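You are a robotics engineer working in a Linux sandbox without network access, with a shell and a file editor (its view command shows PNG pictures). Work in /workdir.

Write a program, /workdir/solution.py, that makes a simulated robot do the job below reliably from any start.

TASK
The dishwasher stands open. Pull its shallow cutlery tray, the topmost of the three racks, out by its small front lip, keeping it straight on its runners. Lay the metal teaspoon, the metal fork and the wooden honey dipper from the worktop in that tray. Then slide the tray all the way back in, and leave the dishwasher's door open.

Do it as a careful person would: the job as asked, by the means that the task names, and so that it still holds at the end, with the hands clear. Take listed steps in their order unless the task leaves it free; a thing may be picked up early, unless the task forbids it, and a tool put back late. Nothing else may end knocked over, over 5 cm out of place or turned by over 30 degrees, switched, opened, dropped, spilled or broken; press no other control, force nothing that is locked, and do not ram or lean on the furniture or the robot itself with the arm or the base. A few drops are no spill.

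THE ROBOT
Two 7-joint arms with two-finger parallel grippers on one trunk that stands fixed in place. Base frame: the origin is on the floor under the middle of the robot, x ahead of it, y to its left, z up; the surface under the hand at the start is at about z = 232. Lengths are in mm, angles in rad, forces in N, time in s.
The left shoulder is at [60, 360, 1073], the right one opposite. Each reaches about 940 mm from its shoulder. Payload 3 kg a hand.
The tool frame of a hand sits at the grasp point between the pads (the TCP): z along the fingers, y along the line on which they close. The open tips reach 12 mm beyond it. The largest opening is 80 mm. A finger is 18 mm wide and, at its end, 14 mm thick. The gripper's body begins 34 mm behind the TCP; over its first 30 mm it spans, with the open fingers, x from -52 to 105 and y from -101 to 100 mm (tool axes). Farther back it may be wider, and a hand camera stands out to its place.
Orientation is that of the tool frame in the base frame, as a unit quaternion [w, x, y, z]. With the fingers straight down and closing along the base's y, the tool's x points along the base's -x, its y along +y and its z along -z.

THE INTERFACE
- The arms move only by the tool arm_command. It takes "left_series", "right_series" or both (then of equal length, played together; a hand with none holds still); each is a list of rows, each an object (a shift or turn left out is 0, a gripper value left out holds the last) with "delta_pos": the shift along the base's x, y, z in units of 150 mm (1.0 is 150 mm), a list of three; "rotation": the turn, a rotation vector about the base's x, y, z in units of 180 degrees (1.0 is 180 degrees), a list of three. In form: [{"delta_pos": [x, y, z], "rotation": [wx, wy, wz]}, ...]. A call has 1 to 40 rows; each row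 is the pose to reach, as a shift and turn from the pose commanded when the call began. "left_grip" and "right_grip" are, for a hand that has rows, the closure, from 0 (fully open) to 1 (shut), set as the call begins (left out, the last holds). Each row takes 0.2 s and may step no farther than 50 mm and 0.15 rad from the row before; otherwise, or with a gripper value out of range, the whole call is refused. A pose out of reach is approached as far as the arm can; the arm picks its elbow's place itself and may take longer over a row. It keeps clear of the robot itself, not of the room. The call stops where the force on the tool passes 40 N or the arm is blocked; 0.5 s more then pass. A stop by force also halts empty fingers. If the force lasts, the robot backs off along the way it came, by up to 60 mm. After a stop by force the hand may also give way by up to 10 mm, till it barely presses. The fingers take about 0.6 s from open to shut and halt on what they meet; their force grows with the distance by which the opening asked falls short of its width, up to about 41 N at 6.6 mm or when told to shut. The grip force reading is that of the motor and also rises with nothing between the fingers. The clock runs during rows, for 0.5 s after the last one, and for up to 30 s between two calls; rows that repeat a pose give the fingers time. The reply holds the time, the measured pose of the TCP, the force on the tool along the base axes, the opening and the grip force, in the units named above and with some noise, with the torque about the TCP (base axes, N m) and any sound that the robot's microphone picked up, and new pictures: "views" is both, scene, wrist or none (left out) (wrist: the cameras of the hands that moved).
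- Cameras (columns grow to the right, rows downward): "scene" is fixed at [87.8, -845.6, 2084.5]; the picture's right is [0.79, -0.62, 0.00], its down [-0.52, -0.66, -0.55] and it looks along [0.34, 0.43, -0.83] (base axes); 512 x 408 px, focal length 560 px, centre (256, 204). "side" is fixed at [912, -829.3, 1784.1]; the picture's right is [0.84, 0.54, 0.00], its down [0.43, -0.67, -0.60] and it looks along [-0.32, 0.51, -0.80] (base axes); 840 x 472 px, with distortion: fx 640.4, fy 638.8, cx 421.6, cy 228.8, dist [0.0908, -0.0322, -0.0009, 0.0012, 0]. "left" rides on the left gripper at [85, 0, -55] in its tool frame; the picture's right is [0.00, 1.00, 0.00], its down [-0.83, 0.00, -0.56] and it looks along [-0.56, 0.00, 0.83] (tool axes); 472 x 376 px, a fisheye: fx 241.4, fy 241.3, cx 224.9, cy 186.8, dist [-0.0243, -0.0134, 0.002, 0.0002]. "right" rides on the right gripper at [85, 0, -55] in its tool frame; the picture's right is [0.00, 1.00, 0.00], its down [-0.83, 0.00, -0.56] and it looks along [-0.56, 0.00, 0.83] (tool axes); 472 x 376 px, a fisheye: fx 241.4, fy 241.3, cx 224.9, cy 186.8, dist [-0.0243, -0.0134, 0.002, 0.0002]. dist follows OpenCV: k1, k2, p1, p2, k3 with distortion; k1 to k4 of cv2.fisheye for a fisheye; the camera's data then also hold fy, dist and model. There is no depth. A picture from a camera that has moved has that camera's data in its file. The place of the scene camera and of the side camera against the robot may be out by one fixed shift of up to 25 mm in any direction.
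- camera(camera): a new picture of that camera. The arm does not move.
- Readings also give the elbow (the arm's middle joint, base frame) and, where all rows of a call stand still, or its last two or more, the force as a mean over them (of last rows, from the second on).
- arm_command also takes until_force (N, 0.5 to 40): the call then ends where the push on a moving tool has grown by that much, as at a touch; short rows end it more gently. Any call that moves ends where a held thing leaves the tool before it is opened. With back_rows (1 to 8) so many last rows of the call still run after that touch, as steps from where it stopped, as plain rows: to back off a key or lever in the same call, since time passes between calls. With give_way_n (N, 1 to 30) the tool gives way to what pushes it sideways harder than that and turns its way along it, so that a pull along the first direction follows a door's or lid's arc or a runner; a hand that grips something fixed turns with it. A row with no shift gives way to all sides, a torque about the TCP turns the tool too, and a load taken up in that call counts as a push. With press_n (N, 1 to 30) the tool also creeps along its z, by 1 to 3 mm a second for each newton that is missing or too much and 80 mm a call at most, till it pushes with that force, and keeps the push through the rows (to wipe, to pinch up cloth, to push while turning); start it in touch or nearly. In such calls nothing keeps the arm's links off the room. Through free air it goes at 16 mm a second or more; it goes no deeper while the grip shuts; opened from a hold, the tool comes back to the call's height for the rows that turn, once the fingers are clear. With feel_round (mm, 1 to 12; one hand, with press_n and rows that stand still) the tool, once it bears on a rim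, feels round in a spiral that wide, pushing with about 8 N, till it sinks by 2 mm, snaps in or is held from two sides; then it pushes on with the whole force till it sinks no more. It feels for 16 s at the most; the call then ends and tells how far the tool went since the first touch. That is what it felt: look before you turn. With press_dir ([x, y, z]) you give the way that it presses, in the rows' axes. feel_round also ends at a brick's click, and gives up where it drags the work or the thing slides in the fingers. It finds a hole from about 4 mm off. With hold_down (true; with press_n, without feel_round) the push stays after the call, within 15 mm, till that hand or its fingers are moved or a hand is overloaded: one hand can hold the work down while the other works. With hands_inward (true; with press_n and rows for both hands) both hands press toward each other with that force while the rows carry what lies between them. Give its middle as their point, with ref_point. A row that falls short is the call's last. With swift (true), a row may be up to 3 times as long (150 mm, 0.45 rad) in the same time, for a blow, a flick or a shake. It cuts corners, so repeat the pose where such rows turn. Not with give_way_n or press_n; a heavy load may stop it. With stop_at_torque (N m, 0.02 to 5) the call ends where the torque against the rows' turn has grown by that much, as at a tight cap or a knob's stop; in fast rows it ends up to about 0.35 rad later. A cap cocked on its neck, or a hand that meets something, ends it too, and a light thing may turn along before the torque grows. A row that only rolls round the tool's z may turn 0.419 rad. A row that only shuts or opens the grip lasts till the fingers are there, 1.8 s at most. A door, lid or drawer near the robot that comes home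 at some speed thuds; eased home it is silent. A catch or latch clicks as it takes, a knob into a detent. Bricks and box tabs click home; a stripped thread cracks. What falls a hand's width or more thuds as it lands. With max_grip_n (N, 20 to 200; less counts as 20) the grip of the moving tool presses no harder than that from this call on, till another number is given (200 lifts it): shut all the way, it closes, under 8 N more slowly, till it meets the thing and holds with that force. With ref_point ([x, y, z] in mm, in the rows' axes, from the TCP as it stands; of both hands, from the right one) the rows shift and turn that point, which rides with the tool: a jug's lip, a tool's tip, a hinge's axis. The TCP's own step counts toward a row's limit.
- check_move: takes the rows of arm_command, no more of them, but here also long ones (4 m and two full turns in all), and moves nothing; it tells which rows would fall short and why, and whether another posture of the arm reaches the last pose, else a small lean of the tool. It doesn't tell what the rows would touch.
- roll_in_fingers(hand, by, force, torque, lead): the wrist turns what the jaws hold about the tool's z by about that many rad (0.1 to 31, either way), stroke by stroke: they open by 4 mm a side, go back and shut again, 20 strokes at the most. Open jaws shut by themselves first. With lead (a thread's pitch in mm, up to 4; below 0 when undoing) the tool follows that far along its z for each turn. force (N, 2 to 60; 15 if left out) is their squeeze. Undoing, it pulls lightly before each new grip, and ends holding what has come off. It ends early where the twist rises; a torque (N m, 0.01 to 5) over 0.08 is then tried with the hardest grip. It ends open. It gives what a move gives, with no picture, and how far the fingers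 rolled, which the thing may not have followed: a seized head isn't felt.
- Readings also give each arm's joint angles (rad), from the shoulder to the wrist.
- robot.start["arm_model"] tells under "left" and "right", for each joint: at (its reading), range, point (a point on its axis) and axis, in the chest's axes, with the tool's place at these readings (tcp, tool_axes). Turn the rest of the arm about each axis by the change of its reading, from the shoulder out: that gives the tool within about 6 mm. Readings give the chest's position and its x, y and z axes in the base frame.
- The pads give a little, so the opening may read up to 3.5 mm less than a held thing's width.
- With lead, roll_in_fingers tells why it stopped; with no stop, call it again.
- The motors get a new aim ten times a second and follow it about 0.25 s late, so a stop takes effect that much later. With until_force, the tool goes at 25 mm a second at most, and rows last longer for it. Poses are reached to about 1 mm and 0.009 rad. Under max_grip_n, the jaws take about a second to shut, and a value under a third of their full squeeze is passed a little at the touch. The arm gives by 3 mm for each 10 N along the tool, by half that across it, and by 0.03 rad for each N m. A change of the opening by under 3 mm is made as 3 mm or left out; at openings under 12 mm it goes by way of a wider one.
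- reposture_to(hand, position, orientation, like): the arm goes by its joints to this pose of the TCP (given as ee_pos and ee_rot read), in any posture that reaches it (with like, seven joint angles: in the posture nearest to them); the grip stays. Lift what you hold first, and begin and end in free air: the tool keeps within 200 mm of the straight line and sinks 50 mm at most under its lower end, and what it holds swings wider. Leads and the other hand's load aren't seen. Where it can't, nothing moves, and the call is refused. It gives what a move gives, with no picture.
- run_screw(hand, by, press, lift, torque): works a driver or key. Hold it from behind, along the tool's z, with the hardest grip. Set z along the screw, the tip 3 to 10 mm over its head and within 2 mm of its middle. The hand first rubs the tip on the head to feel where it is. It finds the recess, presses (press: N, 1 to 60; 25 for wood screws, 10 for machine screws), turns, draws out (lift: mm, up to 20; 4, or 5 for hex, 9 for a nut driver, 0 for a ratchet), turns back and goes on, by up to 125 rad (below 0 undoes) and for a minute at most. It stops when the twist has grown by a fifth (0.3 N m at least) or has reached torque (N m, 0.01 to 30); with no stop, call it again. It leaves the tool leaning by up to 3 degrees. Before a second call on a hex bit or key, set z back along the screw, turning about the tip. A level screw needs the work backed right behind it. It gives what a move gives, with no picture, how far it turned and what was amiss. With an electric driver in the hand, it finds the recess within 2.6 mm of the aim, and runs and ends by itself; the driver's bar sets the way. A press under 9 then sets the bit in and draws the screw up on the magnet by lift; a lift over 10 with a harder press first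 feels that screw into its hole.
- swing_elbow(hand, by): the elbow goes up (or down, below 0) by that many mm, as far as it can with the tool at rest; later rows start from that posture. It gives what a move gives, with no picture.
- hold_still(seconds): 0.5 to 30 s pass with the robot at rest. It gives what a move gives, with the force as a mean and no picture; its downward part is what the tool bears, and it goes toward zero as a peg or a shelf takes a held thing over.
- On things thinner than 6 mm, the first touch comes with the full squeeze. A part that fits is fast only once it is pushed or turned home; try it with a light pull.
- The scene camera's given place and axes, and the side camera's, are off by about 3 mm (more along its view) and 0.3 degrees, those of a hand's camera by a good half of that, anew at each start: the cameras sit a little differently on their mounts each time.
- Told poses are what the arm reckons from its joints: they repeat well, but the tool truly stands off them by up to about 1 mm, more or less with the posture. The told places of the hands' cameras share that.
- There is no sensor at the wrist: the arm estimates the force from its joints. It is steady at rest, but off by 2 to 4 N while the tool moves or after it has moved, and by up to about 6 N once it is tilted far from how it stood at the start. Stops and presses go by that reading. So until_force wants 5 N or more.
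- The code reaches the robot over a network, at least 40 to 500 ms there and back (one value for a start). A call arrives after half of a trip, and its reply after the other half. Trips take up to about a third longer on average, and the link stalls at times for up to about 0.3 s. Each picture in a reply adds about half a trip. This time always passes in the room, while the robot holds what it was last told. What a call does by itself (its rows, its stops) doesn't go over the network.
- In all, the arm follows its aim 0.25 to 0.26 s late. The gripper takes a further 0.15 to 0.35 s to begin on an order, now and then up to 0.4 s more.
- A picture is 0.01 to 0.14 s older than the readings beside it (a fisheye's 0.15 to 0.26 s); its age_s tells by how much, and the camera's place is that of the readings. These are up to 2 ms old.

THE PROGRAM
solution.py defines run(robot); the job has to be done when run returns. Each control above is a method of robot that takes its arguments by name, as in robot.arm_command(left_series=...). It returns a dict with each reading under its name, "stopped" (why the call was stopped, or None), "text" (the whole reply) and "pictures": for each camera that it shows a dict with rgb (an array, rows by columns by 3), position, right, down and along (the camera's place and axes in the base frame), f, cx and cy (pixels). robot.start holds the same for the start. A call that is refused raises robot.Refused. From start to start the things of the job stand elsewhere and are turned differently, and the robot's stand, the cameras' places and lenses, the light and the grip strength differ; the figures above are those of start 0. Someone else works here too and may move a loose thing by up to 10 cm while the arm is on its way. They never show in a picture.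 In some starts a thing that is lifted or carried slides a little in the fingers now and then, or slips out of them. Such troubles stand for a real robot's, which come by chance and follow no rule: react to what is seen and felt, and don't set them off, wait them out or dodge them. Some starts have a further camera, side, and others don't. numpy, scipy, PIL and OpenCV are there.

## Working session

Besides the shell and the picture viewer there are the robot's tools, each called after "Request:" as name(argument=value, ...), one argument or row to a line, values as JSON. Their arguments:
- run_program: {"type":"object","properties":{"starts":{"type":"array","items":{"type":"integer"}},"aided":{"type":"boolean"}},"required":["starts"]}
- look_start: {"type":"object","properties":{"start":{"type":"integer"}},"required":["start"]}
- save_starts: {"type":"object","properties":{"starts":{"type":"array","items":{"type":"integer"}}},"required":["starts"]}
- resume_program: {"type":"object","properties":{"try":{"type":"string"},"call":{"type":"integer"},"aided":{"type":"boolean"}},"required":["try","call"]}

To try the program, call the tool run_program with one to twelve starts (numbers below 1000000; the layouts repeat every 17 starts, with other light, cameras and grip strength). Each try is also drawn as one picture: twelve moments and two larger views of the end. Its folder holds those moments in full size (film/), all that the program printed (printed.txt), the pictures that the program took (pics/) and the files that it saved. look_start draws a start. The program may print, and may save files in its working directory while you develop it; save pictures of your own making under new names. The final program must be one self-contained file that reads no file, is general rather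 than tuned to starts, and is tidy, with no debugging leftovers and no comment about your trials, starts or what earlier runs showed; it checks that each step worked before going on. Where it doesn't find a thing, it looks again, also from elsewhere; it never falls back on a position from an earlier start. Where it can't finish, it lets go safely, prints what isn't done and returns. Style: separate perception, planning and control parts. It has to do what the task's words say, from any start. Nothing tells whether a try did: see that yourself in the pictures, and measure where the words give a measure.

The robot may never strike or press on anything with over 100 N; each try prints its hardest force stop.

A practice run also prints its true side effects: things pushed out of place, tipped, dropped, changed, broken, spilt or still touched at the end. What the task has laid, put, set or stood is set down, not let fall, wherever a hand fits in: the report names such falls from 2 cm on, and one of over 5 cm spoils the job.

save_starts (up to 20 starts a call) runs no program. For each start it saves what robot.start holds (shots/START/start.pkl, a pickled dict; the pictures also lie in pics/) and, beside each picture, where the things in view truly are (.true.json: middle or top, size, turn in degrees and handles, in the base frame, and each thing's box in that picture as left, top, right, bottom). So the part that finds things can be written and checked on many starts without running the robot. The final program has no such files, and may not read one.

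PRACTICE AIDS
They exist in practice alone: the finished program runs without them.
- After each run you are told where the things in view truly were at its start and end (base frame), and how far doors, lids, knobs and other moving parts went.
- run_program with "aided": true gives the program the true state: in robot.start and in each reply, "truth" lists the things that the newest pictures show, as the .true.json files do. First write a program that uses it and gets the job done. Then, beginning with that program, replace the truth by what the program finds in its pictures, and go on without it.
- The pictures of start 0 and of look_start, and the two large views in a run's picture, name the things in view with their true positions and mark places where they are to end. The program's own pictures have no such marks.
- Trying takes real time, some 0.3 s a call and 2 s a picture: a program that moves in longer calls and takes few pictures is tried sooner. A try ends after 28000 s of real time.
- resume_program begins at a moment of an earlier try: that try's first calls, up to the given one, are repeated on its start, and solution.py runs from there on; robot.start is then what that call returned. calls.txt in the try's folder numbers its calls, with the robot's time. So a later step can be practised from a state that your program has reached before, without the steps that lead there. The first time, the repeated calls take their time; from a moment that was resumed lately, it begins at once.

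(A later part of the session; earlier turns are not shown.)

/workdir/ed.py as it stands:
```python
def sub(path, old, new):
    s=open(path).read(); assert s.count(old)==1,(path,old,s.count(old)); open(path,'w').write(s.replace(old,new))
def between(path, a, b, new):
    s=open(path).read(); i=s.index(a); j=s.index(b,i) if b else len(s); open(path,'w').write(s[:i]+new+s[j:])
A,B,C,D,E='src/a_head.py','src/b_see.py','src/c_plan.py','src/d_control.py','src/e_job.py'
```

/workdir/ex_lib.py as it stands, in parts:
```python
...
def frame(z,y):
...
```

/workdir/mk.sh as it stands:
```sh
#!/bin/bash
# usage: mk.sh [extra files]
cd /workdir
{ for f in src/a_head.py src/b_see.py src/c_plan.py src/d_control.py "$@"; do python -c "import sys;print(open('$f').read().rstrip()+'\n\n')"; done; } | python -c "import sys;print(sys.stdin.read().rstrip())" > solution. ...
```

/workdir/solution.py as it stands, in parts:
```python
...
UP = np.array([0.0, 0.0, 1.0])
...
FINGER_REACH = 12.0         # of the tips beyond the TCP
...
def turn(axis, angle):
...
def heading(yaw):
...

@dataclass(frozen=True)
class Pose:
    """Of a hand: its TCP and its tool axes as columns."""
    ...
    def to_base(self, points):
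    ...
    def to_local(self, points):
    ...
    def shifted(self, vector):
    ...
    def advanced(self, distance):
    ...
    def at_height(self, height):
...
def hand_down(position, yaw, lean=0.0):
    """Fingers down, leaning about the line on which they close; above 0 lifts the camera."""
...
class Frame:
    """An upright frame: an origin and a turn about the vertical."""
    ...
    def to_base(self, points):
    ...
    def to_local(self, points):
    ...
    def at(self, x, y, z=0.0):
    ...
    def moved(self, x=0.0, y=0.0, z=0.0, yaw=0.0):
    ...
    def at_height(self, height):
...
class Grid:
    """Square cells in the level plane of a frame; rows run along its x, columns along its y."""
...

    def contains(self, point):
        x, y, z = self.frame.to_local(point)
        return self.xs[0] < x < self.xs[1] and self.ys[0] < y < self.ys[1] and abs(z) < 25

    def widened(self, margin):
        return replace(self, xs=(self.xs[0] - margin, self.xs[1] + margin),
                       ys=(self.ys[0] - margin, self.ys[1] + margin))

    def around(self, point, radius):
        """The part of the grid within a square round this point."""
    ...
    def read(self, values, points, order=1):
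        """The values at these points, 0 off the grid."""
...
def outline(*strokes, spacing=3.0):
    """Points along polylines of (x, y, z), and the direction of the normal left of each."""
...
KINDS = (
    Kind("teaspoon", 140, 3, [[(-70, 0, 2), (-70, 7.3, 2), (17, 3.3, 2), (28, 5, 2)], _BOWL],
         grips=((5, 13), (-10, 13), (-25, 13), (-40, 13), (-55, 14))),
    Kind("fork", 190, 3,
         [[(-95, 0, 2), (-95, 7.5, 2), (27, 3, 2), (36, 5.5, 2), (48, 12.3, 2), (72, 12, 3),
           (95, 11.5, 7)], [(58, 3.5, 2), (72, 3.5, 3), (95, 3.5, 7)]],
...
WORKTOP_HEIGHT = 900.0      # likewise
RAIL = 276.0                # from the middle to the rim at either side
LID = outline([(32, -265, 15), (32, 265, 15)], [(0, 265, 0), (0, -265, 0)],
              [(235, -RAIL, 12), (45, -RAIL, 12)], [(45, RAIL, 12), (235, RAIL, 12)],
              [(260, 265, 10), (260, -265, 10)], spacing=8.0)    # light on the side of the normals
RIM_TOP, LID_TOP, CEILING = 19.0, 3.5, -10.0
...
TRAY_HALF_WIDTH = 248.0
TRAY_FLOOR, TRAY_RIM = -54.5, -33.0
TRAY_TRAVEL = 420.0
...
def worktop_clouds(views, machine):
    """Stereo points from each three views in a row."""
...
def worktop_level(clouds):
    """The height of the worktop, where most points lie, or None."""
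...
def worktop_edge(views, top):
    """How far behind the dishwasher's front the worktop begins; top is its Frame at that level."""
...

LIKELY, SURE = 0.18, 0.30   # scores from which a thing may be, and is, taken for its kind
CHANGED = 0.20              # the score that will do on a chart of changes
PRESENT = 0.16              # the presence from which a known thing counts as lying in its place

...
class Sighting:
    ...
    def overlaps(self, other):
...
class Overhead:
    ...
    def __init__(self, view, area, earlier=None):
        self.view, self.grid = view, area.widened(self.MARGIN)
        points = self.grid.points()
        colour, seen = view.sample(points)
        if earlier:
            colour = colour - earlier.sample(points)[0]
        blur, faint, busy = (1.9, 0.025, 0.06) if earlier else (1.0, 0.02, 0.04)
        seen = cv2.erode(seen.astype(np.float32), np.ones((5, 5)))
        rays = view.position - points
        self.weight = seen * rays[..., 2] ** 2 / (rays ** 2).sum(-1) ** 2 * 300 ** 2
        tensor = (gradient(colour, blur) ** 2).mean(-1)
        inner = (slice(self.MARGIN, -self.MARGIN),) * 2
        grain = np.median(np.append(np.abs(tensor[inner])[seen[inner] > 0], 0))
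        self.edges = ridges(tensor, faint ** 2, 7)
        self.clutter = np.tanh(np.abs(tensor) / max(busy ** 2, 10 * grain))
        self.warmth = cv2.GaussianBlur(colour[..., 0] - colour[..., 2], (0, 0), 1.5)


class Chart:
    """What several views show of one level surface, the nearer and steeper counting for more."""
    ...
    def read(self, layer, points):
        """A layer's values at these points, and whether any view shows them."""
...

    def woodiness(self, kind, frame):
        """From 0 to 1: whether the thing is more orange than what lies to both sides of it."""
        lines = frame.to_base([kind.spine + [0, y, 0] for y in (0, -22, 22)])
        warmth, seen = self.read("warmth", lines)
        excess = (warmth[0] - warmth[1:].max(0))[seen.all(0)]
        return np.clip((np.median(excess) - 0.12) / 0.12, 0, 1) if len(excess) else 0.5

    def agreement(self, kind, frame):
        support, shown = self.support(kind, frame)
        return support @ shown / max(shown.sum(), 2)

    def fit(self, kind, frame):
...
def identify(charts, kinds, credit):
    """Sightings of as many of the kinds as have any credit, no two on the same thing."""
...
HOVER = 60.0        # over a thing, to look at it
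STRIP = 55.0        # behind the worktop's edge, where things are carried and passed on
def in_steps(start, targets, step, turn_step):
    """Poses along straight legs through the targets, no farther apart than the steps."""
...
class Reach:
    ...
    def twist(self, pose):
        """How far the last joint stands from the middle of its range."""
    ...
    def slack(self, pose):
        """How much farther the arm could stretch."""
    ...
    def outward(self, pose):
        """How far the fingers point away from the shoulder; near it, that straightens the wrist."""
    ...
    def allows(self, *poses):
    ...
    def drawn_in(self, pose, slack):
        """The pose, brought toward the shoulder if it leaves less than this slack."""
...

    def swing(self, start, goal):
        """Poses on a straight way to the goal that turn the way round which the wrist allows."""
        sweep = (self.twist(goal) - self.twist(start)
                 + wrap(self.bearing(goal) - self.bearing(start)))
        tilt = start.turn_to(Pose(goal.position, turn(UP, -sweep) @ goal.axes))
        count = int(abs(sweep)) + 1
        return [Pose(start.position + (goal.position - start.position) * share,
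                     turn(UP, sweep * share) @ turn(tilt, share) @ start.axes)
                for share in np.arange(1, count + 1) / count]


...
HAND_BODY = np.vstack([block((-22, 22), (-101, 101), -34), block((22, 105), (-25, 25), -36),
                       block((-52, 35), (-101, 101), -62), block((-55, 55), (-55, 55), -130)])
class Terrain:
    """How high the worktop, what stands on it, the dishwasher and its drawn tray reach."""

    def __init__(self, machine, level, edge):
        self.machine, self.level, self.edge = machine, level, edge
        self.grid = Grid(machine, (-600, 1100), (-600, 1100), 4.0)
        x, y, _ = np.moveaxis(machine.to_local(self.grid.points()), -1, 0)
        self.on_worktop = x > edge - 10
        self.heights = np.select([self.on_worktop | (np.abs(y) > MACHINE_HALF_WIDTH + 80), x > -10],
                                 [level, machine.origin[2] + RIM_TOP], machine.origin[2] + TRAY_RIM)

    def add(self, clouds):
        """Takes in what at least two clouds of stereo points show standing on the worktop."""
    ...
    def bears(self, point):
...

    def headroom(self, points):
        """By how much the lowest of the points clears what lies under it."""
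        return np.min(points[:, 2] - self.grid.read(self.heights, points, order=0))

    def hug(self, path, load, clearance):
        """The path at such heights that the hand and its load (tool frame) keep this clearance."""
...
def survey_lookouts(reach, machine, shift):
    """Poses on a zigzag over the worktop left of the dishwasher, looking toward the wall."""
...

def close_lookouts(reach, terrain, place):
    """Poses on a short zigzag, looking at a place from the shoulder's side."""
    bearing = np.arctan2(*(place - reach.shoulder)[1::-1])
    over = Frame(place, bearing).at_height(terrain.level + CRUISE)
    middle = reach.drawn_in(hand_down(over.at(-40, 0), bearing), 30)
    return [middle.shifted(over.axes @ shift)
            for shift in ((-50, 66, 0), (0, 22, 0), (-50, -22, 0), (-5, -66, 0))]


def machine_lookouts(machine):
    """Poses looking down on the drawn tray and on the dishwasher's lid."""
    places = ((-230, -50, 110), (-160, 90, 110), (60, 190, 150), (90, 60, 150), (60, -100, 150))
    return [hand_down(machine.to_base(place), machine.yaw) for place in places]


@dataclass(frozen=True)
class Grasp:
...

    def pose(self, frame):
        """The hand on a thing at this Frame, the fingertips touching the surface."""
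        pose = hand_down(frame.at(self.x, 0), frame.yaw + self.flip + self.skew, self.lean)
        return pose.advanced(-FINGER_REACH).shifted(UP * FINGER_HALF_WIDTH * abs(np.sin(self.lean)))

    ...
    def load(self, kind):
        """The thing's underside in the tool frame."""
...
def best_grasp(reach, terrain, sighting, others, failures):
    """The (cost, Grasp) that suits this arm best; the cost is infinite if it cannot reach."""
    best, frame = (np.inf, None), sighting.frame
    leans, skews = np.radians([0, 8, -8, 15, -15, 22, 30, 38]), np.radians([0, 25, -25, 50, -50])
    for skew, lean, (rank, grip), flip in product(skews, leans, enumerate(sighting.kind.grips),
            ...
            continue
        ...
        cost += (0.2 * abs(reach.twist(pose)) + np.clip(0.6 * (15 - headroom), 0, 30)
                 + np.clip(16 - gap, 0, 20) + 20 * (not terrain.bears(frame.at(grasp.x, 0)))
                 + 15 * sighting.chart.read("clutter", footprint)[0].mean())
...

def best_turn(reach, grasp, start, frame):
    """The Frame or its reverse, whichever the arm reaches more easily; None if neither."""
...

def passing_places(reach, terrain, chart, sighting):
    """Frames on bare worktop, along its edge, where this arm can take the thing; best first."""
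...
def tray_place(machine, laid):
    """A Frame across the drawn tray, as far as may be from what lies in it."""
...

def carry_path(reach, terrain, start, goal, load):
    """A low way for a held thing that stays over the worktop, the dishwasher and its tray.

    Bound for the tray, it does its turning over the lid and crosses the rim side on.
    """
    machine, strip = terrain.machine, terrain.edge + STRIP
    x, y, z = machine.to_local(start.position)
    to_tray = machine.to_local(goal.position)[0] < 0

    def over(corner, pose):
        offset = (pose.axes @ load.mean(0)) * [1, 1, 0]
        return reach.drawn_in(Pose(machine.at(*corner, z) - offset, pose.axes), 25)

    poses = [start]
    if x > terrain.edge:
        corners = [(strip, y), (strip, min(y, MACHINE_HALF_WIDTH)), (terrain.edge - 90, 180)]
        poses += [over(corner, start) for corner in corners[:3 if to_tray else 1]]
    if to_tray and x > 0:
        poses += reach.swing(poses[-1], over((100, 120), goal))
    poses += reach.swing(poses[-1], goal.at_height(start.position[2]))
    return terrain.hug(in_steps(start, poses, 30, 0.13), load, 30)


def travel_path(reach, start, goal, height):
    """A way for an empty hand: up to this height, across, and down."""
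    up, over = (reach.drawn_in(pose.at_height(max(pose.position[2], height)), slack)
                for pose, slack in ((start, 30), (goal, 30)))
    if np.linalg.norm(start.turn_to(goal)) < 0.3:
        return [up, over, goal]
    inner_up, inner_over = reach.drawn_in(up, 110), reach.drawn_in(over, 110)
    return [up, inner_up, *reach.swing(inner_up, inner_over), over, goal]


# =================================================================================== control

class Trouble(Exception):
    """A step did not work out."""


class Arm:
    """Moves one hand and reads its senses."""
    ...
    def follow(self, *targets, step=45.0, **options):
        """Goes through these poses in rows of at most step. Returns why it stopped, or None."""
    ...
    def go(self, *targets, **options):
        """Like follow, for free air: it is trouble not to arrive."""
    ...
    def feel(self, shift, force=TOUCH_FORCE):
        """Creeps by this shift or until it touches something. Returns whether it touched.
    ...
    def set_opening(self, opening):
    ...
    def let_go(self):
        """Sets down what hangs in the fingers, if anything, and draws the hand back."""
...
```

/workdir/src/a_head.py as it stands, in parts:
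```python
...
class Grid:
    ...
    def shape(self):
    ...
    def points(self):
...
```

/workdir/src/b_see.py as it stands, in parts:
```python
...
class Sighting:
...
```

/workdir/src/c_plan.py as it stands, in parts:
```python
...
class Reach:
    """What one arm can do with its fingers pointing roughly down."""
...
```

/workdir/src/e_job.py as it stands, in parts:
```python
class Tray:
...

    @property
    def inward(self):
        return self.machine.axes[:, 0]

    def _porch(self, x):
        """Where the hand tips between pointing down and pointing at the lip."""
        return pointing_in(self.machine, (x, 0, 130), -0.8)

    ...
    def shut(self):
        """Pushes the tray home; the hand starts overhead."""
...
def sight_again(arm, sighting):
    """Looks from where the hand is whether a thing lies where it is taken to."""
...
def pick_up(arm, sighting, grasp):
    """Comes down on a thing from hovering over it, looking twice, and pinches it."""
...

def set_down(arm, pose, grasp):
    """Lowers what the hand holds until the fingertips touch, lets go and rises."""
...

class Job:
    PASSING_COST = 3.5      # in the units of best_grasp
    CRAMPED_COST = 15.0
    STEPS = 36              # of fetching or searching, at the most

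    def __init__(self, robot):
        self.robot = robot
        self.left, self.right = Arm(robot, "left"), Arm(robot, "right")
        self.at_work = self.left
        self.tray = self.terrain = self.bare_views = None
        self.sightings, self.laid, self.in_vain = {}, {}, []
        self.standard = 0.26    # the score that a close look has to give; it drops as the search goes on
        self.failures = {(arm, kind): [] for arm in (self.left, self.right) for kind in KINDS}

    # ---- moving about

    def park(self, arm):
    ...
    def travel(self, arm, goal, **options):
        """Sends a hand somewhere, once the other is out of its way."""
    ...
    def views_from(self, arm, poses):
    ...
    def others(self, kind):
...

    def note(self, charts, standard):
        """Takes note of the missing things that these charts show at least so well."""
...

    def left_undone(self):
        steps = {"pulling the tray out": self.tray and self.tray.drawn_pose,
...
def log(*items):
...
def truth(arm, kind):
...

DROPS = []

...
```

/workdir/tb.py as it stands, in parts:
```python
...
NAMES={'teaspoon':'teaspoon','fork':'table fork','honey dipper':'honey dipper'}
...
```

View /workdir/view/a.jpg

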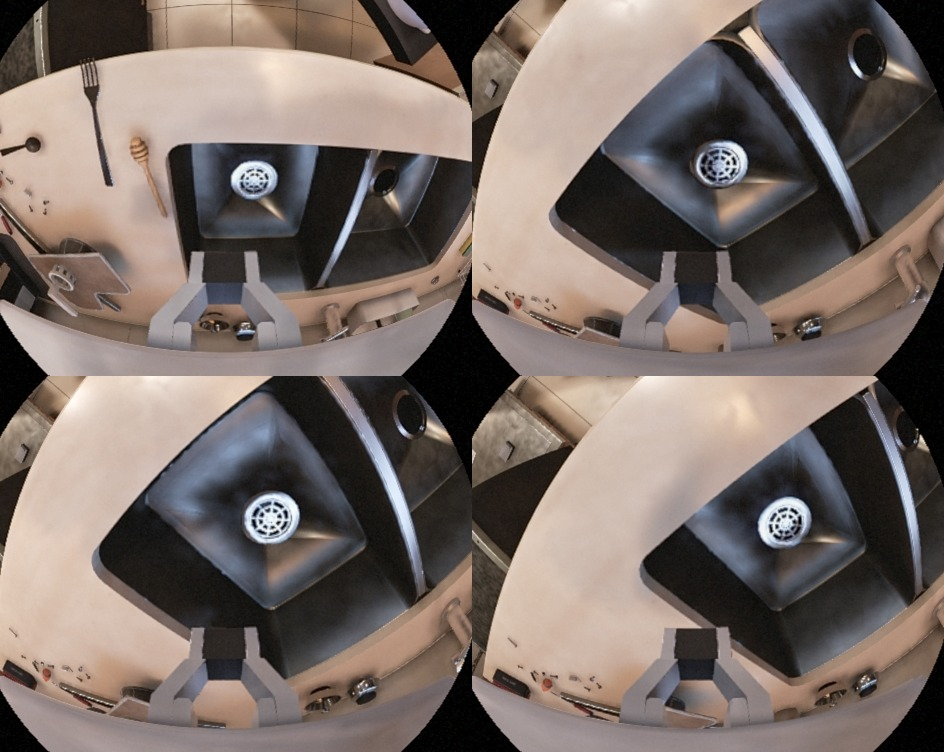

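```bash
cd /workdir && cat > e33.py <<'EOF'
from ed import *
# geometry
between(A,'''    def contains(self, point):''','''    def widened(''','''    def contains(self, points):
        x, y, z = self.frame.to_local(points).T
        return np.all((self.xs[0] < x) & (x < self.xs[1]) & (self.ys[0] < y) & (y < self.ys[1])
                      & (np.abs(z) < 10))

''')
sub(A,'''RAIL = 276.0                # from the middle to the rim at either side
LID = outline([(32, -265, 15), (32, 265, 15)], [(0, 265, 0), (0, -265, 0)],''','''RAIL = 276.0                # from the middle to the rim at either side
RIM_WIDTH = 32.0            # at the front
LID = outline([(RIM_WIDTH, -265, 15), (RIM_WIDTH, 265, 15)], [(0, 265, 0), (0, -265, 0)],''')
# perception
sub(B,'''        self.warmth = cv2.GaussianBlur(colour[..., 0] - colour[..., 2], (0, 0), 1.5)
''','''        smooth = cv2.GaussianBlur(colour, (0, 0), 1.5)
        self.warmth, self.lightness = smooth[..., 0] - smooth[..., 2], smooth.mean(-1)
''')
between(B,'''    def woodiness(''','''    def agreement(''','''    def woodiness(self, kind, frame):
        """From 0 to 1: whether the thing is more orange than what lies beside it, and not dark."""
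        lines = frame.to_base([kind.spine + [0, y, 0] for y in (0, -22, 22)])
        (warmth, seen), (lightness, _) = self.read("warmth", lines), self.read("lightness", lines)
        if not seen.all(0).any():
            return 0.5
        warmer = np.median((warmth[0] - warmth[1:].max(0))[seen.all(0)])
        lighter = np.median((lightness[0] - lightness[1:].mean(0))[seen.all(0)])
        return np.interp(warmer, (0.12, 0.24), (0, 1)) * np.interp(lighter, (-1.0, -0.7), (0, 1))

''')
sub(B,'''CHANGED = 0.20              # the score that will do on a chart of changes
''','')
# planning
sub(C,'''    def swing(self, start, goal):''','''    def leant_out(self, pose, slack):
        """Like drawn_in, but the fingers first tilt a little away from the shoulder."""
        tilt = np.clip((slack - self.slack(pose)) / self.HAND_LENGTH, 0, 0.25)
        axes = turn(heading(self.bearing(pose) - np.pi / 2), tilt) @ pose.axes
        return self.drawn_in(Pose(pose.position, axes), slack)

    def swing(self, start, goal):''')
sub(C,'''        self.grid = Grid(machine, (-600, 1100), (-600, 1100), 4.0)
''','''        self.worktop = Grid(machine.at_height(level), (edge + 10, 750), (-200, 800), 1.0)
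        self.lid = Grid(machine.moved(z=LID_TOP), (RIM_WIDTH, edge + 20), (-RAIL, RAIL), 1.0)
        self.rim = Grid(machine.moved(z=RIM_TOP), (-3, RIM_WIDTH + 2), (-RAIL, RAIL), 1.0)
        self.tray = Grid(machine.moved(z=TRAY_FLOOR), (90 - TRAY_TRAVEL, 10),
                         (-TRAY_HALF_WIDTH, TRAY_HALF_WIDTH), 1.0)
        self.grid = Grid(machine, (-600, 1100), (-600, 1100), 4.0)
''')
sub(C,'''    """How high the worktop, what stands on it, the dishwasher and its drawn tray reach."""''',
'''    """The surfaces that a thing may lie on, and how high they and what stands on them reach."""''')
between(C,'''    @property
    def surfaces(self):''','''    def headroom(''','''    def bears(self, points):
        """Whether fingers can come down on these points, clear of rims and edges."""
        return any(area.contains(points) for area in (self.worktop.widened(15), self.lid, self.tray))

''')
between(C,'''def close_lookouts(''','''@dataclass(frozen=True)
class Grasp''','''def close_lookouts(reach, terrain, place):
    """Poses on a short zigzag, looking at a place and beyond it from the shoulder's side."""
    bearing = np.arctan2(*(place - reach.shoulder)[1::-1])
    over = Frame(place, bearing).at_height(terrain.level + 190)
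    farthest = reach.drawn_in(hand_down(over.at(50, 0), bearing), 30)
    return [farthest.shifted(over.axes @ shift)
            for shift in ((-100, 66, 0), (0, 22, 0), (-100, -22, 0), (-5, -66, 0))]


def machine_lookouts(reach, machine):
    """Poses looking down on the drawn tray and on the dishwasher's lid."""
    places = ((-230, -50, 110), (-160, 90, 110), (60, 190, 150), (90, 60, 150), (60, -100, 150))
    return [reach.drawn_in(hand_down(machine.to_base(place), machine.yaw), 25) for place in places]


''')
sub(C,"20 * (not terrain.bears(frame.at(grasp.x, 0)))","20 * (not terrain.bears(footprint))")
between(C,'''def best_turn(''','''def passing_places(''','''def best_drag(reach, terrain, sighting):
    """How shut fingertips draw a thing on the dishwasher into the open: (Pose, shift) or None."""
    machine = terrain.machine
    for (x, _), lean in product(sighting.kind.grips, (0, -0.25)):
        place = machine.to_local(sighting.frame.at(x, 0))
        if terrain.lid.contains(sighting.frame.origin):
            place[:2] = np.clip(place[:2], (RIM_WIDTH + 12, 17 - RAIL), (np.inf, RAIL - 17))
        pose = hand_down(machine.to_base(place), machine.yaw, lean).advanced(-FINGER_REACH)
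        if reach.allows(pose) and terrain.headroom(pose.to_base(HAND_BODY)) > 5:
            way = np.array([115 - place[0], np.clip(place[1], 0, 160) - place[1], 0])
            return pose, machine.axes @ way * 80 / max(80, np.linalg.norm(way))
    return None


''')
between(C,'''def carry_path(''','''def travel_path(''','''def carry_path(reach, terrain, start, goal, load):
    """A low way for a held thing that stays over the worktop, the dishwasher and its tray.

    Bound for the tray, it does its turning over the lid and crosses the rim side on.
    """
    machine, strip = terrain.machine, terrain.edge + STRIP
    x, y, z = machine.to_local(start.position)
    to_tray = machine.to_local(goal.position)[0] < 0

    def over(corner, pose):
        offset = (pose.axes @ load.mean(0)) * [1, 1, 0]
        return reach.leant_out(Pose(machine.at(*corner, z) - offset, pose.axes), 30)

    poses = [start]
    if x > terrain.edge:
        corners = [(strip, y), (strip - 15, min(y, RAIL - 50)), (terrain.edge - 100, 160)]
        poses += [over(corner, start) for corner in corners[:3 if to_tray else 1]]
    if to_tray and x > 0:
        poses += reach.swing(poses[-1], over((110, 130), goal))
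    poses += reach.swing(poses[-1], goal.at_height(start.position[2]))
    return terrain.hug(in_steps(start, poses, 30, 0.13), load, 30)


def best_turn(reach, terrain, sighting, grasp, frame):
    """The Frame or its reverse, whichever the arm takes the thing to more easily; or None."""
    start, hold = grasp.pose(sighting.frame), grasp.squared

    def effort(frame):
        goal = hold.pose(frame)
        path = carry_path(reach, terrain, start, goal, hold.load(sighting.kind))
        if not reach.allows(goal) or min(map(reach.slack, path)) < 8:
            return np.inf
        return abs(reach.twist(goal) - reach.twist(start)) + 30 * max(0, reach.outward(goal) - 0.15)

    efforts = {yaw: effort(frame.moved(yaw=yaw)) for yaw in (0, np.pi)}
    yaw = min(efforts, key=efforts.get)
    return frame.moved(yaw=yaw) if efforts[yaw] < np.inf else None


''')
sub(C,'''    def pose(self, frame):
        """The hand on a thing''','''    @property
    def squared(self):
        """The hold that results."""
        return replace(self, skew=0.0)

    def pose(self, frame):
        """The hand on a thing''')
# job
sub(E,'''def set_down(arm, pose, grasp):''','''def drag(arm, pose, shift):
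    """Comes down on a thing with shut fingers and draws it along its surface."""
    if not arm.feel(UP * (pose.position[2] - 6 - arm.pose.position[2])):
        raise Trouble("the fingers found nothing to press on")
    log('drag', arm.pose.position[2] - pose.position[2], shift.round())  #DEV
    arm.follow(arm.pose.shifted(shift), step=8, press_n=7, press_dir=(-UP).tolist())
    arm.go(arm.pose.shifted(UP * HOVER), step=20)


def set_down(arm, pose, grasp):''')
between(E,'''class Job:''','''    # ---- moving about''','''class Job:
    PASSING_COST = 3.5      # in the units of best_grasp
    DRAGGING_COST = 8.0
    CRAMPED_COST = 15.0
    STEPS = 24              # of fetching or searching, at the most for one thing

    def __init__(self, robot):
        self.robot = robot
        self.left, self.right = Arm(robot, "left"), Arm(robot, "right")
        self.at_work = self.left
        self.tray = self.terrain = self.bare_views = None
        self.sightings, self.laid, self.in_vain = {}, {}, []
        self.failures = {(arm, kind): [] for arm in (self.left, self.right) for kind in KINDS}
        self.drags = dict.fromkeys(KINDS, 0)

''')
between(E,'''    def note(self, charts, standard):''','''    def left_undone(self):''','''    def note(self, standards):
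        """Takes note of the missing things that score up to the standard of their chart."""
        def credit(sighting):
            if any(map(sighting.overlaps, self.others(sighting.kind))):
                return 0
            doubts = sum(other.kind is sighting.kind and other.overlaps(sighting)
                         for other in self.in_vain)
            score = sighting.score * 0.88 ** doubts
            return score if score >= standards[sighting.chart] else 0

        found = identify(standards, self.missing, cache(credit))
        self.sightings.update({sighting.kind: sighting for sighting in found})
        for sighting in found:  #DEV
            log('seen', sighting)  #DEV
        return found

    def survey(self, shift, standard):
        """Looks over the worktop with the left hand, and more closely at what is doubtful."""
        machine = self.tray.machine
        views = self.views_from(self.left, survey_lookouts(self.left.reach, machine, shift))
        clouds = worktop_clouds(views, machine)
        if not self.terrain:
            level = worktop_level(clouds)
            if level is None:
                return
            self.terrain = Terrain(machine, level, worktop_edge(views, machine.at_height(level)))
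        self.terrain.add(clouds)
        log('survey', len(views), self.terrain.level, self.terrain.edge)  #DEV
        for sighting in self.note({Chart(views, self.terrain.worktop): LIKELY}):
            if sighting.score < SURE:
                del self.sightings[sighting.kind]
                self.look_about(sighting.frame.origin, standard)
                if sighting.kind in self.missing:
                    self.in_vain.append(sighting)

    def look_about(self, place, standard=FAIR):
        """Looks closely at the worktop round a place, with the hand that reaches it better."""
        arm = max((self.left, self.right), key=lambda arm: arm.reach.slack(hand_down(place, 0.0)))
        log('about', arm.side, self.tray.machine.to_local(place).round())  #DEV
        views = self.views_from(arm, close_lookouts(arm.reach, self.terrain, place))
        self.terrain.add(worktop_clouds(views, self.tray.machine))
        area = self.terrain.worktop.around(place, 200)
        if min(area.shape) > 0:
            self.note({Chart(views, area): standard})

    def view_machine(self):
        return self.views_from(self.right, machine_lookouts(self.right.reach, self.tray.machine))

    def search_machine(self, standard=FAIR):
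        """Looks for what has come to lie on the dishwasher or in its tray since they were bare."""
        views, terrain = self.view_machine(), self.terrain
        log('about machine')  #DEV
        areas = ((terrain.lid, standard), (terrain.rim, FAINT), (terrain.tray, FAINT))
        self.note({Chart(views, area, self.bare_views): score for area, score in areas})

    def searches(self):
        """Looks to take, which go round all places, from new angles and less choosy each time."""
        for shift, standard in ((0, FAIR), (40, 0.22), (-30, LIKELY)):
            yield partial(self.survey, shift, standard)
            if self.terrain:
                for x, y in ((420, 370), (330, 130), (420, 600)):
                    yield partial(self.look_about, self.tray.machine.at(x + shift, y + shift), standard)
                yield partial(self.search_machine, standard)

    # ---- loading

    def options_for(self, sighting):
        """The (cost, step) of each way to bring a thing nearer to the tray."""
        terrain, kind, place = self.terrain, sighting.kind, sighting.frame.origin
        arms = {self.right: 0}
        if terrain.worktop.widened(30).contains(place):
            arms[self.left] = self.PASSING_COST
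        elif not terrain.tray.contains(place):
            plan = best_drag(self.right.reach, terrain, sighting)
            if plan:
                yield self.DRAGGING_COST * (1 + self.drags[kind]), partial(self.clear, sighting, *plan)
        for arm, extra in arms.items():
            cost, grasp = best_grasp(arm.reach, terrain, sighting, self.others(kind),
                                     self.failures[arm, kind])
            if grasp:
                yield cost + extra, partial(self.attempt, arm, sighting, grasp)

    def next_move(self):
        """The step that is easiest now, or None.

        What is out of reach is forgotten. What has slipped into the tray is laid anew, unless the
        hand does not fit in there or has tried that already.
        """
        moves = []
        for kind, sighting in list(self.sightings.items()):
            options = list(self.options_for(sighting))
            cramped = all(cost > self.CRAMPED_COST for cost, _ in options)
            mishaps = len(self.failures[self.right, kind])
            if self.terrain.tray.contains(sighting.frame.origin) and mishaps >= (1 if cramped else 2):
                log('accepted', sighting)  #DEV
                self.laid[kind] = self.sightings.pop(kind)
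            elif options:
                moves += options
            else:
                log('out of reach', sighting)  #DEV
                self.in_vain.append(self.sightings.pop(kind))
        if moves:  #DEV
            cost, move = min(moves, key=lambda move: move[0])  #DEV
            log('move', cost, *((move.args[0].side, move.args[1].kind.name, move.args[2]) if move.func == self.attempt else ('drag',)))  #DEV
        return min(moves, key=lambda move: move[0])[1] if moves else None

    def clear(self, sighting, pose, shift):
        """Draws a thing away from the dishwasher's rim or the worktop, and looks for it again."""
        del self.sightings[sighting.kind]
        self.drags[sighting.kind] += 1
        self.travel(self.right, pose.shifted(UP * 35), opening=0)
        drag(self.right, pose, shift)
        self.search_machine()
        log('truth', truth(self.at_work, sighting.kind))  #DEV

    def places_for(self, arm, sighting):
        if arm is self.right:
            return [tray_place(self.tray.machine, self.others(sighting.kind))]
        over = self.terrain.worktop.frame
        lookout = hand_down(over.at(self.terrain.edge + 100, 480, 220), over.yaw)
        chart = Chart(self.views_from(arm, [arm.reach.drawn_in(lookout, 20)]), self.terrain.worktop)
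        return passing_places(self.right.reach, self.terrain, chart, sighting)

    def transfer(self, arm, sighting, grasp):
        """Takes a thing to the tray with the right hand, or toward it with the left."""
        kind, hold = sighting.kind, grasp.squared
        places = (best_turn(arm.reach, self.terrain, sighting, grasp, place)
                  for place in self.places_for(arm, sighting))
        place = next(filter(None, places), None)
        if place is None:
            raise Trouble(f"there is no room to lay the {kind.name}")
        hover = self.terrain.hug([grasp.pose(sighting.frame)], grasp.load(kind), HOVER)[0]
        self.travel(arm, arm.reach.drawn_in(hover, 10), opening=grasp.opening)
        pick_up(arm, sighting, grasp)
        goal = hold.pose(place)
        path = carry_path(arm.reach, self.terrain, arm.pose, goal, hold.load(kind))
        path = inject(self, arm, kind, hold, path)  #DEV
        stopped = arm.follow(*path, step=32)
        log('carried', stopped, arm.opening)  #DEV
        if stopped or not arm.holding:
            raise Trouble(f"the {kind.name} did not arrive")
        set_down(arm, goal, hold)
        lying = sight_again(arm, replace(sighting, frame=place))
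        (self.laid if arm is self.right else self.sightings)[kind] = lying

    def attempt(self, arm, sighting, grasp):
        """A transfer; if it goes wrong, the hand lets go and the thing is looked for."""
        del self.sightings[sighting.kind]
        try:
            self.transfer(arm, sighting, grasp)
        except Trouble as trouble:  #DEV
            log('TROUBLE', trouble, 'hand', arm.pose.position.round())  #DEV
            self.failures[arm, sighting.kind].append(grasp)
            if not self.terrain.tray.contains(sighting.frame.origin):
                self.in_vain.append(sighting)
            arm.let_go()
            self.search_under(arm, sighting.kind)
            log('truth', truth(self.at_work, sighting.kind))  #DEV
        self.park(self.at_work)

    def search_under(self, arm, kind):
        """Looks for a thing round the place where this hand has missed or lost it."""
        place = arm.pose.position
        behind_edge = self.tray.machine.to_local(place)[0] - self.terrain.edge
        self.park(arm)
        if behind_edge < 0:
            self.search_machine()
        if kind in self.missing and behind_edge > -120:
            self.look_about(place)
        if kind in self.missing and 0 <= behind_edge < 45:
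            self.search_machine()

    def lay_one(self):
        """Fetches and searches until one more thing lies in the tray. Returns whether it does."""
        searches, count = self.searches(), len(self.laid)
        for _ in range(self.STEPS):
            step = self.next_move() or next(searches, None)
            if step is None or len(self.laid) > count:
                break
            try:
                step()
            except Trouble as trouble:  #DEV
                log('TROUBLE outer', trouble)  #DEV
                self.at_work.let_go()
        return len(self.laid) > count

    def load_tray(self):
        self.park(self.right)
        self.bare_views = self.view_machine()
        while len(self.laid) < len(KINDS) and self.lay_one():
            pass

    def shut_tray(self):
        self.travel(self.right, self.tray.overhead)
        self.park(self.right)
        self.tray.shut()

''')
sub(B,'''LIKELY, SURE = 0.18, 0.30   # scores from which a thing may be, and is, taken for its kind
''','''LIKELY, FAINT, FAIR, SURE = 0.18, 0.20, 0.26, 0.30      # scores that a Sighting may need
''')
between(E,'''DROPS = []''',None,'''DROPS = {}


def inject(job, arm, kind, hold, path):
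    todo = job.__dict__.setdefault('todo', list(DROPS.get(int(job.robot.start['right_ee_pos'][0]) % 2, DROPS.get(None, []))))
    if not todo or arm is job.left or (todo[0][0] is not None and KINDS[todo[0][0]] is not kind):
        return path
    _, x, y, yaw = todo.pop(0)
    m = job.tray.machine
    frames = [m.moved(x, y, RIM_TOP if x > -10 else TRAY_RIM, np.radians(yaw) + k) for k in (0, np.pi)]
    goal = min((hold.pose(f) for f in frames), key=lambda p: abs(arm.reach.twist(p)) + 30 * max(0, arm.reach.outward(p) - 0.15))
    cut = [pose for pose in path if m.to_local(pose.position)[0] > 150] or path[:1]
    cut += job.terrain.hug(in_steps(cut[-1], arm.reach.swing(cut[-1], arm.reach.leant_out(goal.at_height(cut[-1].position[2]), 25)), 30, .13), hold.load(kind), 30)
    arm.follow(*cut, step=32)
    arm.set_opening(35); arm.set_opening(0)
    log('TROUBLE drop', kind.name, m.to_local(arm.pose.position).round())
    job.failures[arm, kind].clear(); job.drags[kind] = 0
    return [arm.pose]
''')
EOF
python e33.py && ./mk.sh src/e_job.py && python -c "import solution" && grep -n "surfaces\|in_tray\|self.standard" solution.py
```

```text
652:    """The surfaces that a thing may lie on, and how high they and what stands on them reach."""
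```

```bash
cd /workdir && cat > t21.py <<'EOF'
from t11 import *
import pickle
class Flat:
    def read(self,layer,pts): return np.zeros(pts.shape[:-1]),np.ones(pts.shape[:-1],bool)
def reach(st,side): return Reach(st,side,Pose(np.array(st[side+'_ee_pos']),Rotation.from_quat(np.roll(st[side+'_ee_rot'],-1)).as_matrix()))
def describe(R,te,s,g):
    M=te.machine; pl=best_turn(R,te,s,g,tray_place(M,[]))
    if pl is None: return 'NO TURN'
    h=g.squared; path=carry_path(R,te,g.pose(s.frame),h.pose(pl),h.load(s.kind))
    c=np.array([M.to_local(p.to_base(h.load(s.kind).mean(0))) for p in path])
    i=np.argmax(c[:,0]<247); 
    return 'n%d cross y%.0f ymax %.0f slack %.0f out %.2f'%(len(path),c[i,1],c[(c[:,0]<247),1].max(),min(map(R.slack,path)),max(R.outward(p) for p in path if M.to_local(p.position)[0]<50))
if __name__=='__main__':
  for L in (0,1,6,12,15,16):
    st=pickle.load(open(f'shots/{L}/start.pkl','rb')); M=machine(L); te=Terrain(M,897.,247.); R=reach(st,'right'); T=truth(L)
    print('L',L,HB[L],[round(R.slack(p)) for p in machine_lookouts(R,M)])
    S=[Sighting(k,Frame(np.array([*T[NAMES[k.name]]['centre'][:2],897.]),np.radians(T[NAMES[k.name]]['yaw'])),1,1,Flat()) for k in KINDS]
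    S+=[Sighting(KINDS[1],M.moved(302,y,107,np.pi/2),1,1,Flat()) for y in (420,)]
    S+=[Sighting(KINDS[1],M.moved(x,y,LID_TOP,np.radians(a)),1,1,Flat()) for x,y,a in ((176,207,90),(54,111,90),(70,111,90),(150,160,90),(200,150,45))]
    for s in S:
        t=time.time(); c,g=best_grasp(R,te,s,[],[])
        d=best_drag(R,te,s) if s.frame.origin[2]<850 else None
        print('  ',s.kind.name[:3],M.to_local(s.frame.origin)[:2].round(),'%.1f'%c,g and 'l%.0f k%.0f '%(np.degrees(g.lean),np.degrees(g.skew))+describe(R,te,s,g),d and (M.to_local(d[0].position).round(),d[0].axes[2,2].round(2),(M.axes.T@d[1]).round()))
EOF
python t21.py
```

```text
L 0 -798 [201, 291, 192, 93, 25]
   tea [423. 522.] 10.2 l30 k-25 n43 cross y204 ymax 204 slack 19 out 0.38 None
   for [325. 387.] 1.2 l-8 k0 n35 cross y204 ymax 204 slack 34 out 0.11 None
   hon [336. 303.] 1.1 l-8 k0 n35 cross y204 ymax 204 slack 20 out 0.11 None
   for [302. 420.] 0.2 l0 k0 n26 cross y204 ymax 204 slack 27 out 0.00 None
   for [176. 207.] 18.6 l38 k50 n17 cross y207 ymax 207 slack 179 out 0.45 (array([176., 207.,  16.]), np.float64(-1.0), array([-61., -47.,   0.]))
   for [ 54. 111.] 20.3 l0 k0 n12 cross y111 ymax 130 slack 123 out 0.00 (array([ 54., 111.,  16.]), np.float64(-1.0), array([61.,  0.,  0.]))
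   for [ 70. 111.] 0.3 l0 k0 n12 cross y111 ymax 130 slack 123 out 0.00 (array([ 70., 111.,  16.]), np.float64(-1.0), array([45.,  0.,  0.]))
   for [150. 160.] 12.4 l38 k25 n14 cross y160 ymax 160 slack 179 out 0.45 (array([150., 160.,  16.]), np.float64(-1.0), array([-35.,  -0.,   0.]))
   for [200. 150.] 7.2 l22 k0 n17 cross y150 ymax 150 slack 32 out -0.28 (array([197., 150.,  15.]), np.float64(-0.97), array([-80.,   0.,   0.]))
L 1 -848 [154, 249, 164, 60, 25]
   tea [304. 343.] 1.1 l-8 k0 n33 cross y204 ymax 204 slack 28 out 0.12 None
   for [380. 429.] 4.0 l-15 k0 n40 cross y204 ymax 204 slack 26 out -0.19 None
   hon [333. 531.] 1.1 l-8 k0 n31 cross y204 ymax 204 slack 19 out -0.10 None
   for [302. 420.] 0.2 l0 k0 n26 cross y204 ymax 204 slack 27 out 0.00 None
   for [176. 207.] 18.6 l38 k50 n17 cross y207 ymax 207 slack 156 out 0.48 (array([176., 207.,  16.]), np.float64(-1.0), array([-61., -47.,   0.]))
   for [ 54. 111.] 20.3 l0 k0 n12 cross y111 ymax 130 slack 94 out 0.00 (array([ 54., 111.,  16.]), np.float64(-1.0), array([61.,  0.,  0.]))
   for [ 70. 111.] 0.3 l0 k0 n12 cross y111 ymax 130 slack 94 out 0.00 (array([ 70., 111.,  16.]), np.float64(-1.0), array([45.,  0.,  0.]))
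   for [150. 160.] 12.4 l38 k25 n14 cross y160 ymax 160 slack 156 out 0.48 (array([150., 160.,  16.]), np.float64(-1.0), array([-35.,  -0.,   0.]))
   for [200. 150.] 6.5 l8 k0 n17 cross y150 ymax 150 slack 32 out -0.07 (array([197., 150.,  15.]), np.float64(-0.97), array([-80.,   0.,   0.]))
L 6 -747 [248, 331, 216, 124, 41]
   tea [447. 514.] inf None None
   for [380. 427.] 3.2 l22 k0 n66 cross y204 ymax 204 slack 39 out -0.25 None
   hon [341. 533.] 8.0 l-15 k-25 n32 cross y204 ymax 204 slack 28 out -0.17 None
   for [302. 420.] 0.2 l0 k0 n26 cross y204 ymax 204 slack 28 out 0.00 None
   for [176. 207.] 18.6 l38 k50 n17 cross y207 ymax 207 slack 198 out 0.42 (array([176., 207.,  16.]), np.float64(-1.0), array([-61., -47.,   0.]))
   for [ 54. 111.] 20.3 l0 k0 n12 cross y111 ymax 130 slack 149 out 0.00 (array([ 54., 111.,  16.]), np.float64(-1.0), array([61.,  0.,  0.]))
   for [ 70. 111.] 0.3 l0 k0 n12 cross y111 ymax 130 slack 149 out 0.00 (array([ 70., 111.,  16.]), np.float64(-1.0), array([45.,  0.,  0.]))
   for [150. 160.] 12.4 l38 k25 n14 cross y160 ymax 160 slack 198 out 0.42 (array([150., 160.,  16.]), np.float64(-1.0), array([-35.,  -0.,   0.]))
   for [200. 150.] 7.2 l22 k0 n17 cross y150 ymax 150 slack 66 out -0.27 (array([197., 150.,  15.]), np.float64(-0.97), array([-80.,   0.,   0.]))
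L 12 -848 [154, 249, 164, 60, 25]
   tea [269. 352.] 20.3 l0 k0 n25 cross y204 ymax 204 slack 27 out 0.00 None
   for [396. 458.] 3.2 l22 k0 n42 cross y204 ymax 204 slack 17 out 0.31 None
   hon [417. 511.] 4.1 l30 k0 n42 cross y204 ymax 204 slack 33 out 0.40 None
   for [302. 420.] 0.2 l0 k0 n26 cross y204 ymax 204 slack 27 out 0.00 None
   for [176. 207.] 18.6 l38 k50 n17 cross y207 ymax 207 slack 157 out 0.48 (array([176., 207.,  16.]), np.float64(-1.0), array([-61., -47.,   0.]))
   for [ 54. 111.] 20.3 l0 k0 n12 cross y111 ymax 130 slack 94 out 0.00 (array([ 54., 111.,  16.]), np.float64(-1.0), array([61.,  0.,  0.]))
   for [ 70. 111.] 0.3 l0 k0 n12 cross y111 ymax 130 slack 94 out 0.00 (array([ 70., 111.,  16.]), np.float64(-1.0), array([45.,  0.,  0.]))
   for [150. 160.] 12.4 l38 k25 n14 cross y160 ymax 160 slack 157 out 0.48 (array([150., 160.,  16.]), np.float64(-1.0), array([-35.,  -0.,   0.]))
   for [200. 150.] 6.5 l8 k0 n17 cross y150 ymax 150 slack 32 out -0.07 (array([197., 150.,  15.]), np.float64(-0.97), array([-80.,   0.,   0.]))
L 15 -848 [154, 249, 164, 60, 25]
   tea [360. 358.] 2.9 l-15 k0 n37 cross y204 ymax 204 slack 21 out -0.19 None
   for [598. 512.] inf None None
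   hon [316. 477.] 1.1 l-8 k0 n38 cross y204 ymax 204 slack 28 out 0.12 None
   for [302. 420.] 0.2 l0 k0 n26 cross y204 ymax 204 slack 27 out 0.00 None
   for [176. 207.] 18.6 l38 k50 n17 cross y207 ymax 207 slack 156 out 0.48 (array([176., 207.,  16.]), np.float64(-1.0), array([-61., -47.,   0.]))
   for [ 54. 111.] 20.3 l0 k0 n12 cross y111 ymax 130 slack 93 out 0.00 (array([ 54., 111.,  16.]), np.float64(-1.0), array([61.,  0.,  0.]))
   for [ 70. 111.] 0.3 l0 k0 n12 cross y111 ymax 130 slack 93 out 0.00 (array([ 70., 111.,  16.]), np.float64(-1.0), array([45.,  0.,  0.]))
   for [150. 160.] 12.4 l38 k25 n14 cross y160 ymax 160 slack 156 out 0.48 (array([150., 160.,  16.]), np.float64(-1.0), array([-35.,  -0.,   0.]))
   for [200. 150.] 6.5 l8 k0 n17 cross y150 ymax 150 slack 32 out -0.07 (array([197., 150.,  15.]), np.float64(-0.97), array([-80.,   0.,   0.]))
L 16 -747 [247, 331, 216, 123, 40]
   tea [300. 293.] 0.0 l0 k0 n38 cross y204 ymax 204 slack 27 out 0.00 None
   for [380. 427.] 3.2 l22 k0 n66 cross y204 ymax 204 slack 38 out -0.25 None
   hon [400. 479.] 4.2 l30 k0 n69 cross y204 ymax 204 slack 29 out -0.34 None
   for [302. 420.] 0.2 l0 k0 n26 cross y204 ymax 204 slack 28 out 0.00 None
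   for [176. 207.] 18.6 l38 k50 n17 cross y207 ymax 207 slack 197 out 0.42 (array([176., 207.,  16.]), np.float64(-1.0), array([-61., -47.,   0.]))
   for [ 54. 111.] 20.3 l0 k0 n12 cross y111 ymax 130 slack 149 out 0.00 (array([ 54., 111.,  16.]), np.float64(-1.0), array([61.,  0.,  0.]))
   for [ 70. 111.] 0.3 l0 k0 n12 cross y111 ymax 130 slack 149 out 0.00 (array([ 70., 111.,  16.]), np.float64(-1.0), array([45.,  0.,  0.]))
   for [150. 160.] 12.4 l38 k25 n14 cross y160 ymax 160 slack 197 out 0.42 (array([150., 160.,  16.]), np.float64(-1.0), array([-35.,  -0.,   0.]))
   for [200. 150.] 8.2 l30 k0 n17 cross y150 ymax 150 slack 45 out -0.37 (array([197., 150.,  15.]), np.float64(-0.97), array([-80.,   0.,   0.]))
```

```bash
cd /workdir && cat > e34.py <<'EOF'
from ed import *
between(C,'''    def bears(self, points):''','''    def headroom(''','''    def bears(self, points):
        """Whether fingers can come down on these points: on the worktop, or clear of the rims."""
        return (self.worktop.contains(points.mean(0)) or self.lid.contains(points)
                or self.tray.contains(points))

''')
sub(C,"np.array([115 - place[0],","np.array([100 - place[0],")
sub(C,"over((110, 130), goal)","over((100, 130), goal)")
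between(E,'''    todo = job.__dict__''','''    m = job.tray.machine''','''    todo = job.__dict__.setdefault('todo', {k: list(DROPS.get(i, [])) for i, k in enumerate(KINDS)})[kind]
    if not todo or arm is job.left:
        return path
    x, y, yaw = todo.pop(0)
''')
EOF
python e34.py && cat > /tmp/x.py <<'EOF'
DROPS={0:[(46,110,90),(16,60,90)],1:[(190,190,90),(16,130,92)],2:[(50,0,90),(130,255,0)]}
EOF
./mk.sh src/e_job.py /tmp/x.py && python -c "import solution"
```

```text
(no output)
```

Request:
run_program(
  starts=[59,66],
  aided=true,
)

```text
start 59: the program ran to its end; ended at 1298 s after 560 calls; force stops 0; side effects: teaspoon was let fall 5 cm into its place; picture: runs/025_start59/film.png
truly, at the start (base frame, mm): dishwasher cutlery rack middle [898.0, -160.0, 734.0], slid to 0.0 (shut 0.0, open 420.0); teaspoon middle [658.0, 120.0, 901.0], turned 46.0 degrees; table fork middle [665.0, 212.0, 901.0], turned 45.0 degrees; honey dipper middle [605.0, 233.0, 909.0], turned -130.0 degrees; panel clip middle [843.0, 132.0, 903.0], turned 5.0 degrees; stubby orange screwdriver middle [910.0, 25.0, 908.0], turned -37.0 degrees
truly, at the end (base frame, mm): dishwasher cutlery rack middle [898.0, -159.0, 734.0], slid to 0.0 (shut 0.0, open 420.0); teaspoon middle [670.0, -228.0, 796.0], turned 128.0 degrees; table fork middle [881.0, -141.0, 739.0], turned -45.0 degrees; honey dipper middle [833.0, -195.0, 743.0], turned 138.0 degrees
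truly, parts that move: dishwasher cutlery rack slides from 0 (shut) to 420 (open) mm: 0 at the start, 0 to 420 on the way, 0 at the end; drill direction switch slides from -5 (shut) to 5 (open) mm: 5 at the start, 5 to 5 on the way, 5 at the end; drill trigger slides from 0 (shut) to 8 (open) mm: -0 at the start, -0 to -0 on the way, -0 at the end; dishwasher upper rack slides from 0 (shut) to 420 (open) mm: 0 at the start, 0 to 0 on the way, 0 at the end; upper spray arm turns from 0 (shut) to 360 (open) degrees: 0 at the start, 0 to 0 on the way, -0 at the end; drill chuck turns from 0 (shut) to 360 (open) degrees: 0 at the start, 0 to 0 on the way, 0 at the end; drill battery catch turns from 0 (shut) to 10 (open) degrees: -0 at the start, -0 to -0 on the way, -0 at the end; tap lever turns from 0 (shut) to 60 (open) degrees: -0 at the start, -0 to -0 on the way, -0 at the end
Not done: laying the teaspoon in the tray.

start 66: the program ran to its end; ended at 1331 s after 558 calls; force stops 0; side effects: honey dipper was let fall 3 cm into its place; picture: runs/025_start66/film.png
truly, at the start (base frame, mm): teaspoon middle [771.0, 78.0, 901.0], turned 45.0 degrees; table fork middle [830.0, 355.0, 901.0], turned -138.0 degrees; honey dipper middle [655.0, 131.0, 909.0], turned 37.0 degrees; panel clip middle [914.0, 61.0, 903.0], turned 5.0 degrees
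truly, at the end (base frame, mm): dishwasher cutlery rack middle [969.0, -230.0, 734.0], slid to 0.0 (shut 0.0, open 420.0); teaspoon middle [762.0, -296.0, 796.0], turned 128.0 degrees; table fork middle [723.0, -281.0, 797.0], turned 128.0 degrees; honey dipper middle [792.0, -385.0, 805.0], turned -44.0 degrees
truly, parts that move: dishwasher cutlery rack slides from 0 (shut) to 420 (open) mm: 0 at the start, 0 to 420 on the way, 0 at the end; dishwasher upper rack slides from 0 (shut) to 420 (open) mm: 0 at the start, 0 to 0 on the way, 0 at the end; upper spray arm turns from 0 (shut) to 360 (open) degrees: 0 at the start, 0 to 0 on the way, -0 at the end; drill battery catch turns from 0 (shut) to 10 (open) degrees: -0 at the start, -0 to -0 on the way, -0 at the end; drill chuck turns from 0 (shut) to 360 (open) degrees: 0 at the start, 0 to 0 on the way, 0 at the end; tap lever turns from 0 (shut) to 60 (open) degrees: -0 at the start, -0 to -0 on the way, -0 at the end
Not done: laying the teaspoon in the tray.
Not done: laying the fork in the tray.
Not done: laying the honey dipper in the tray.
```

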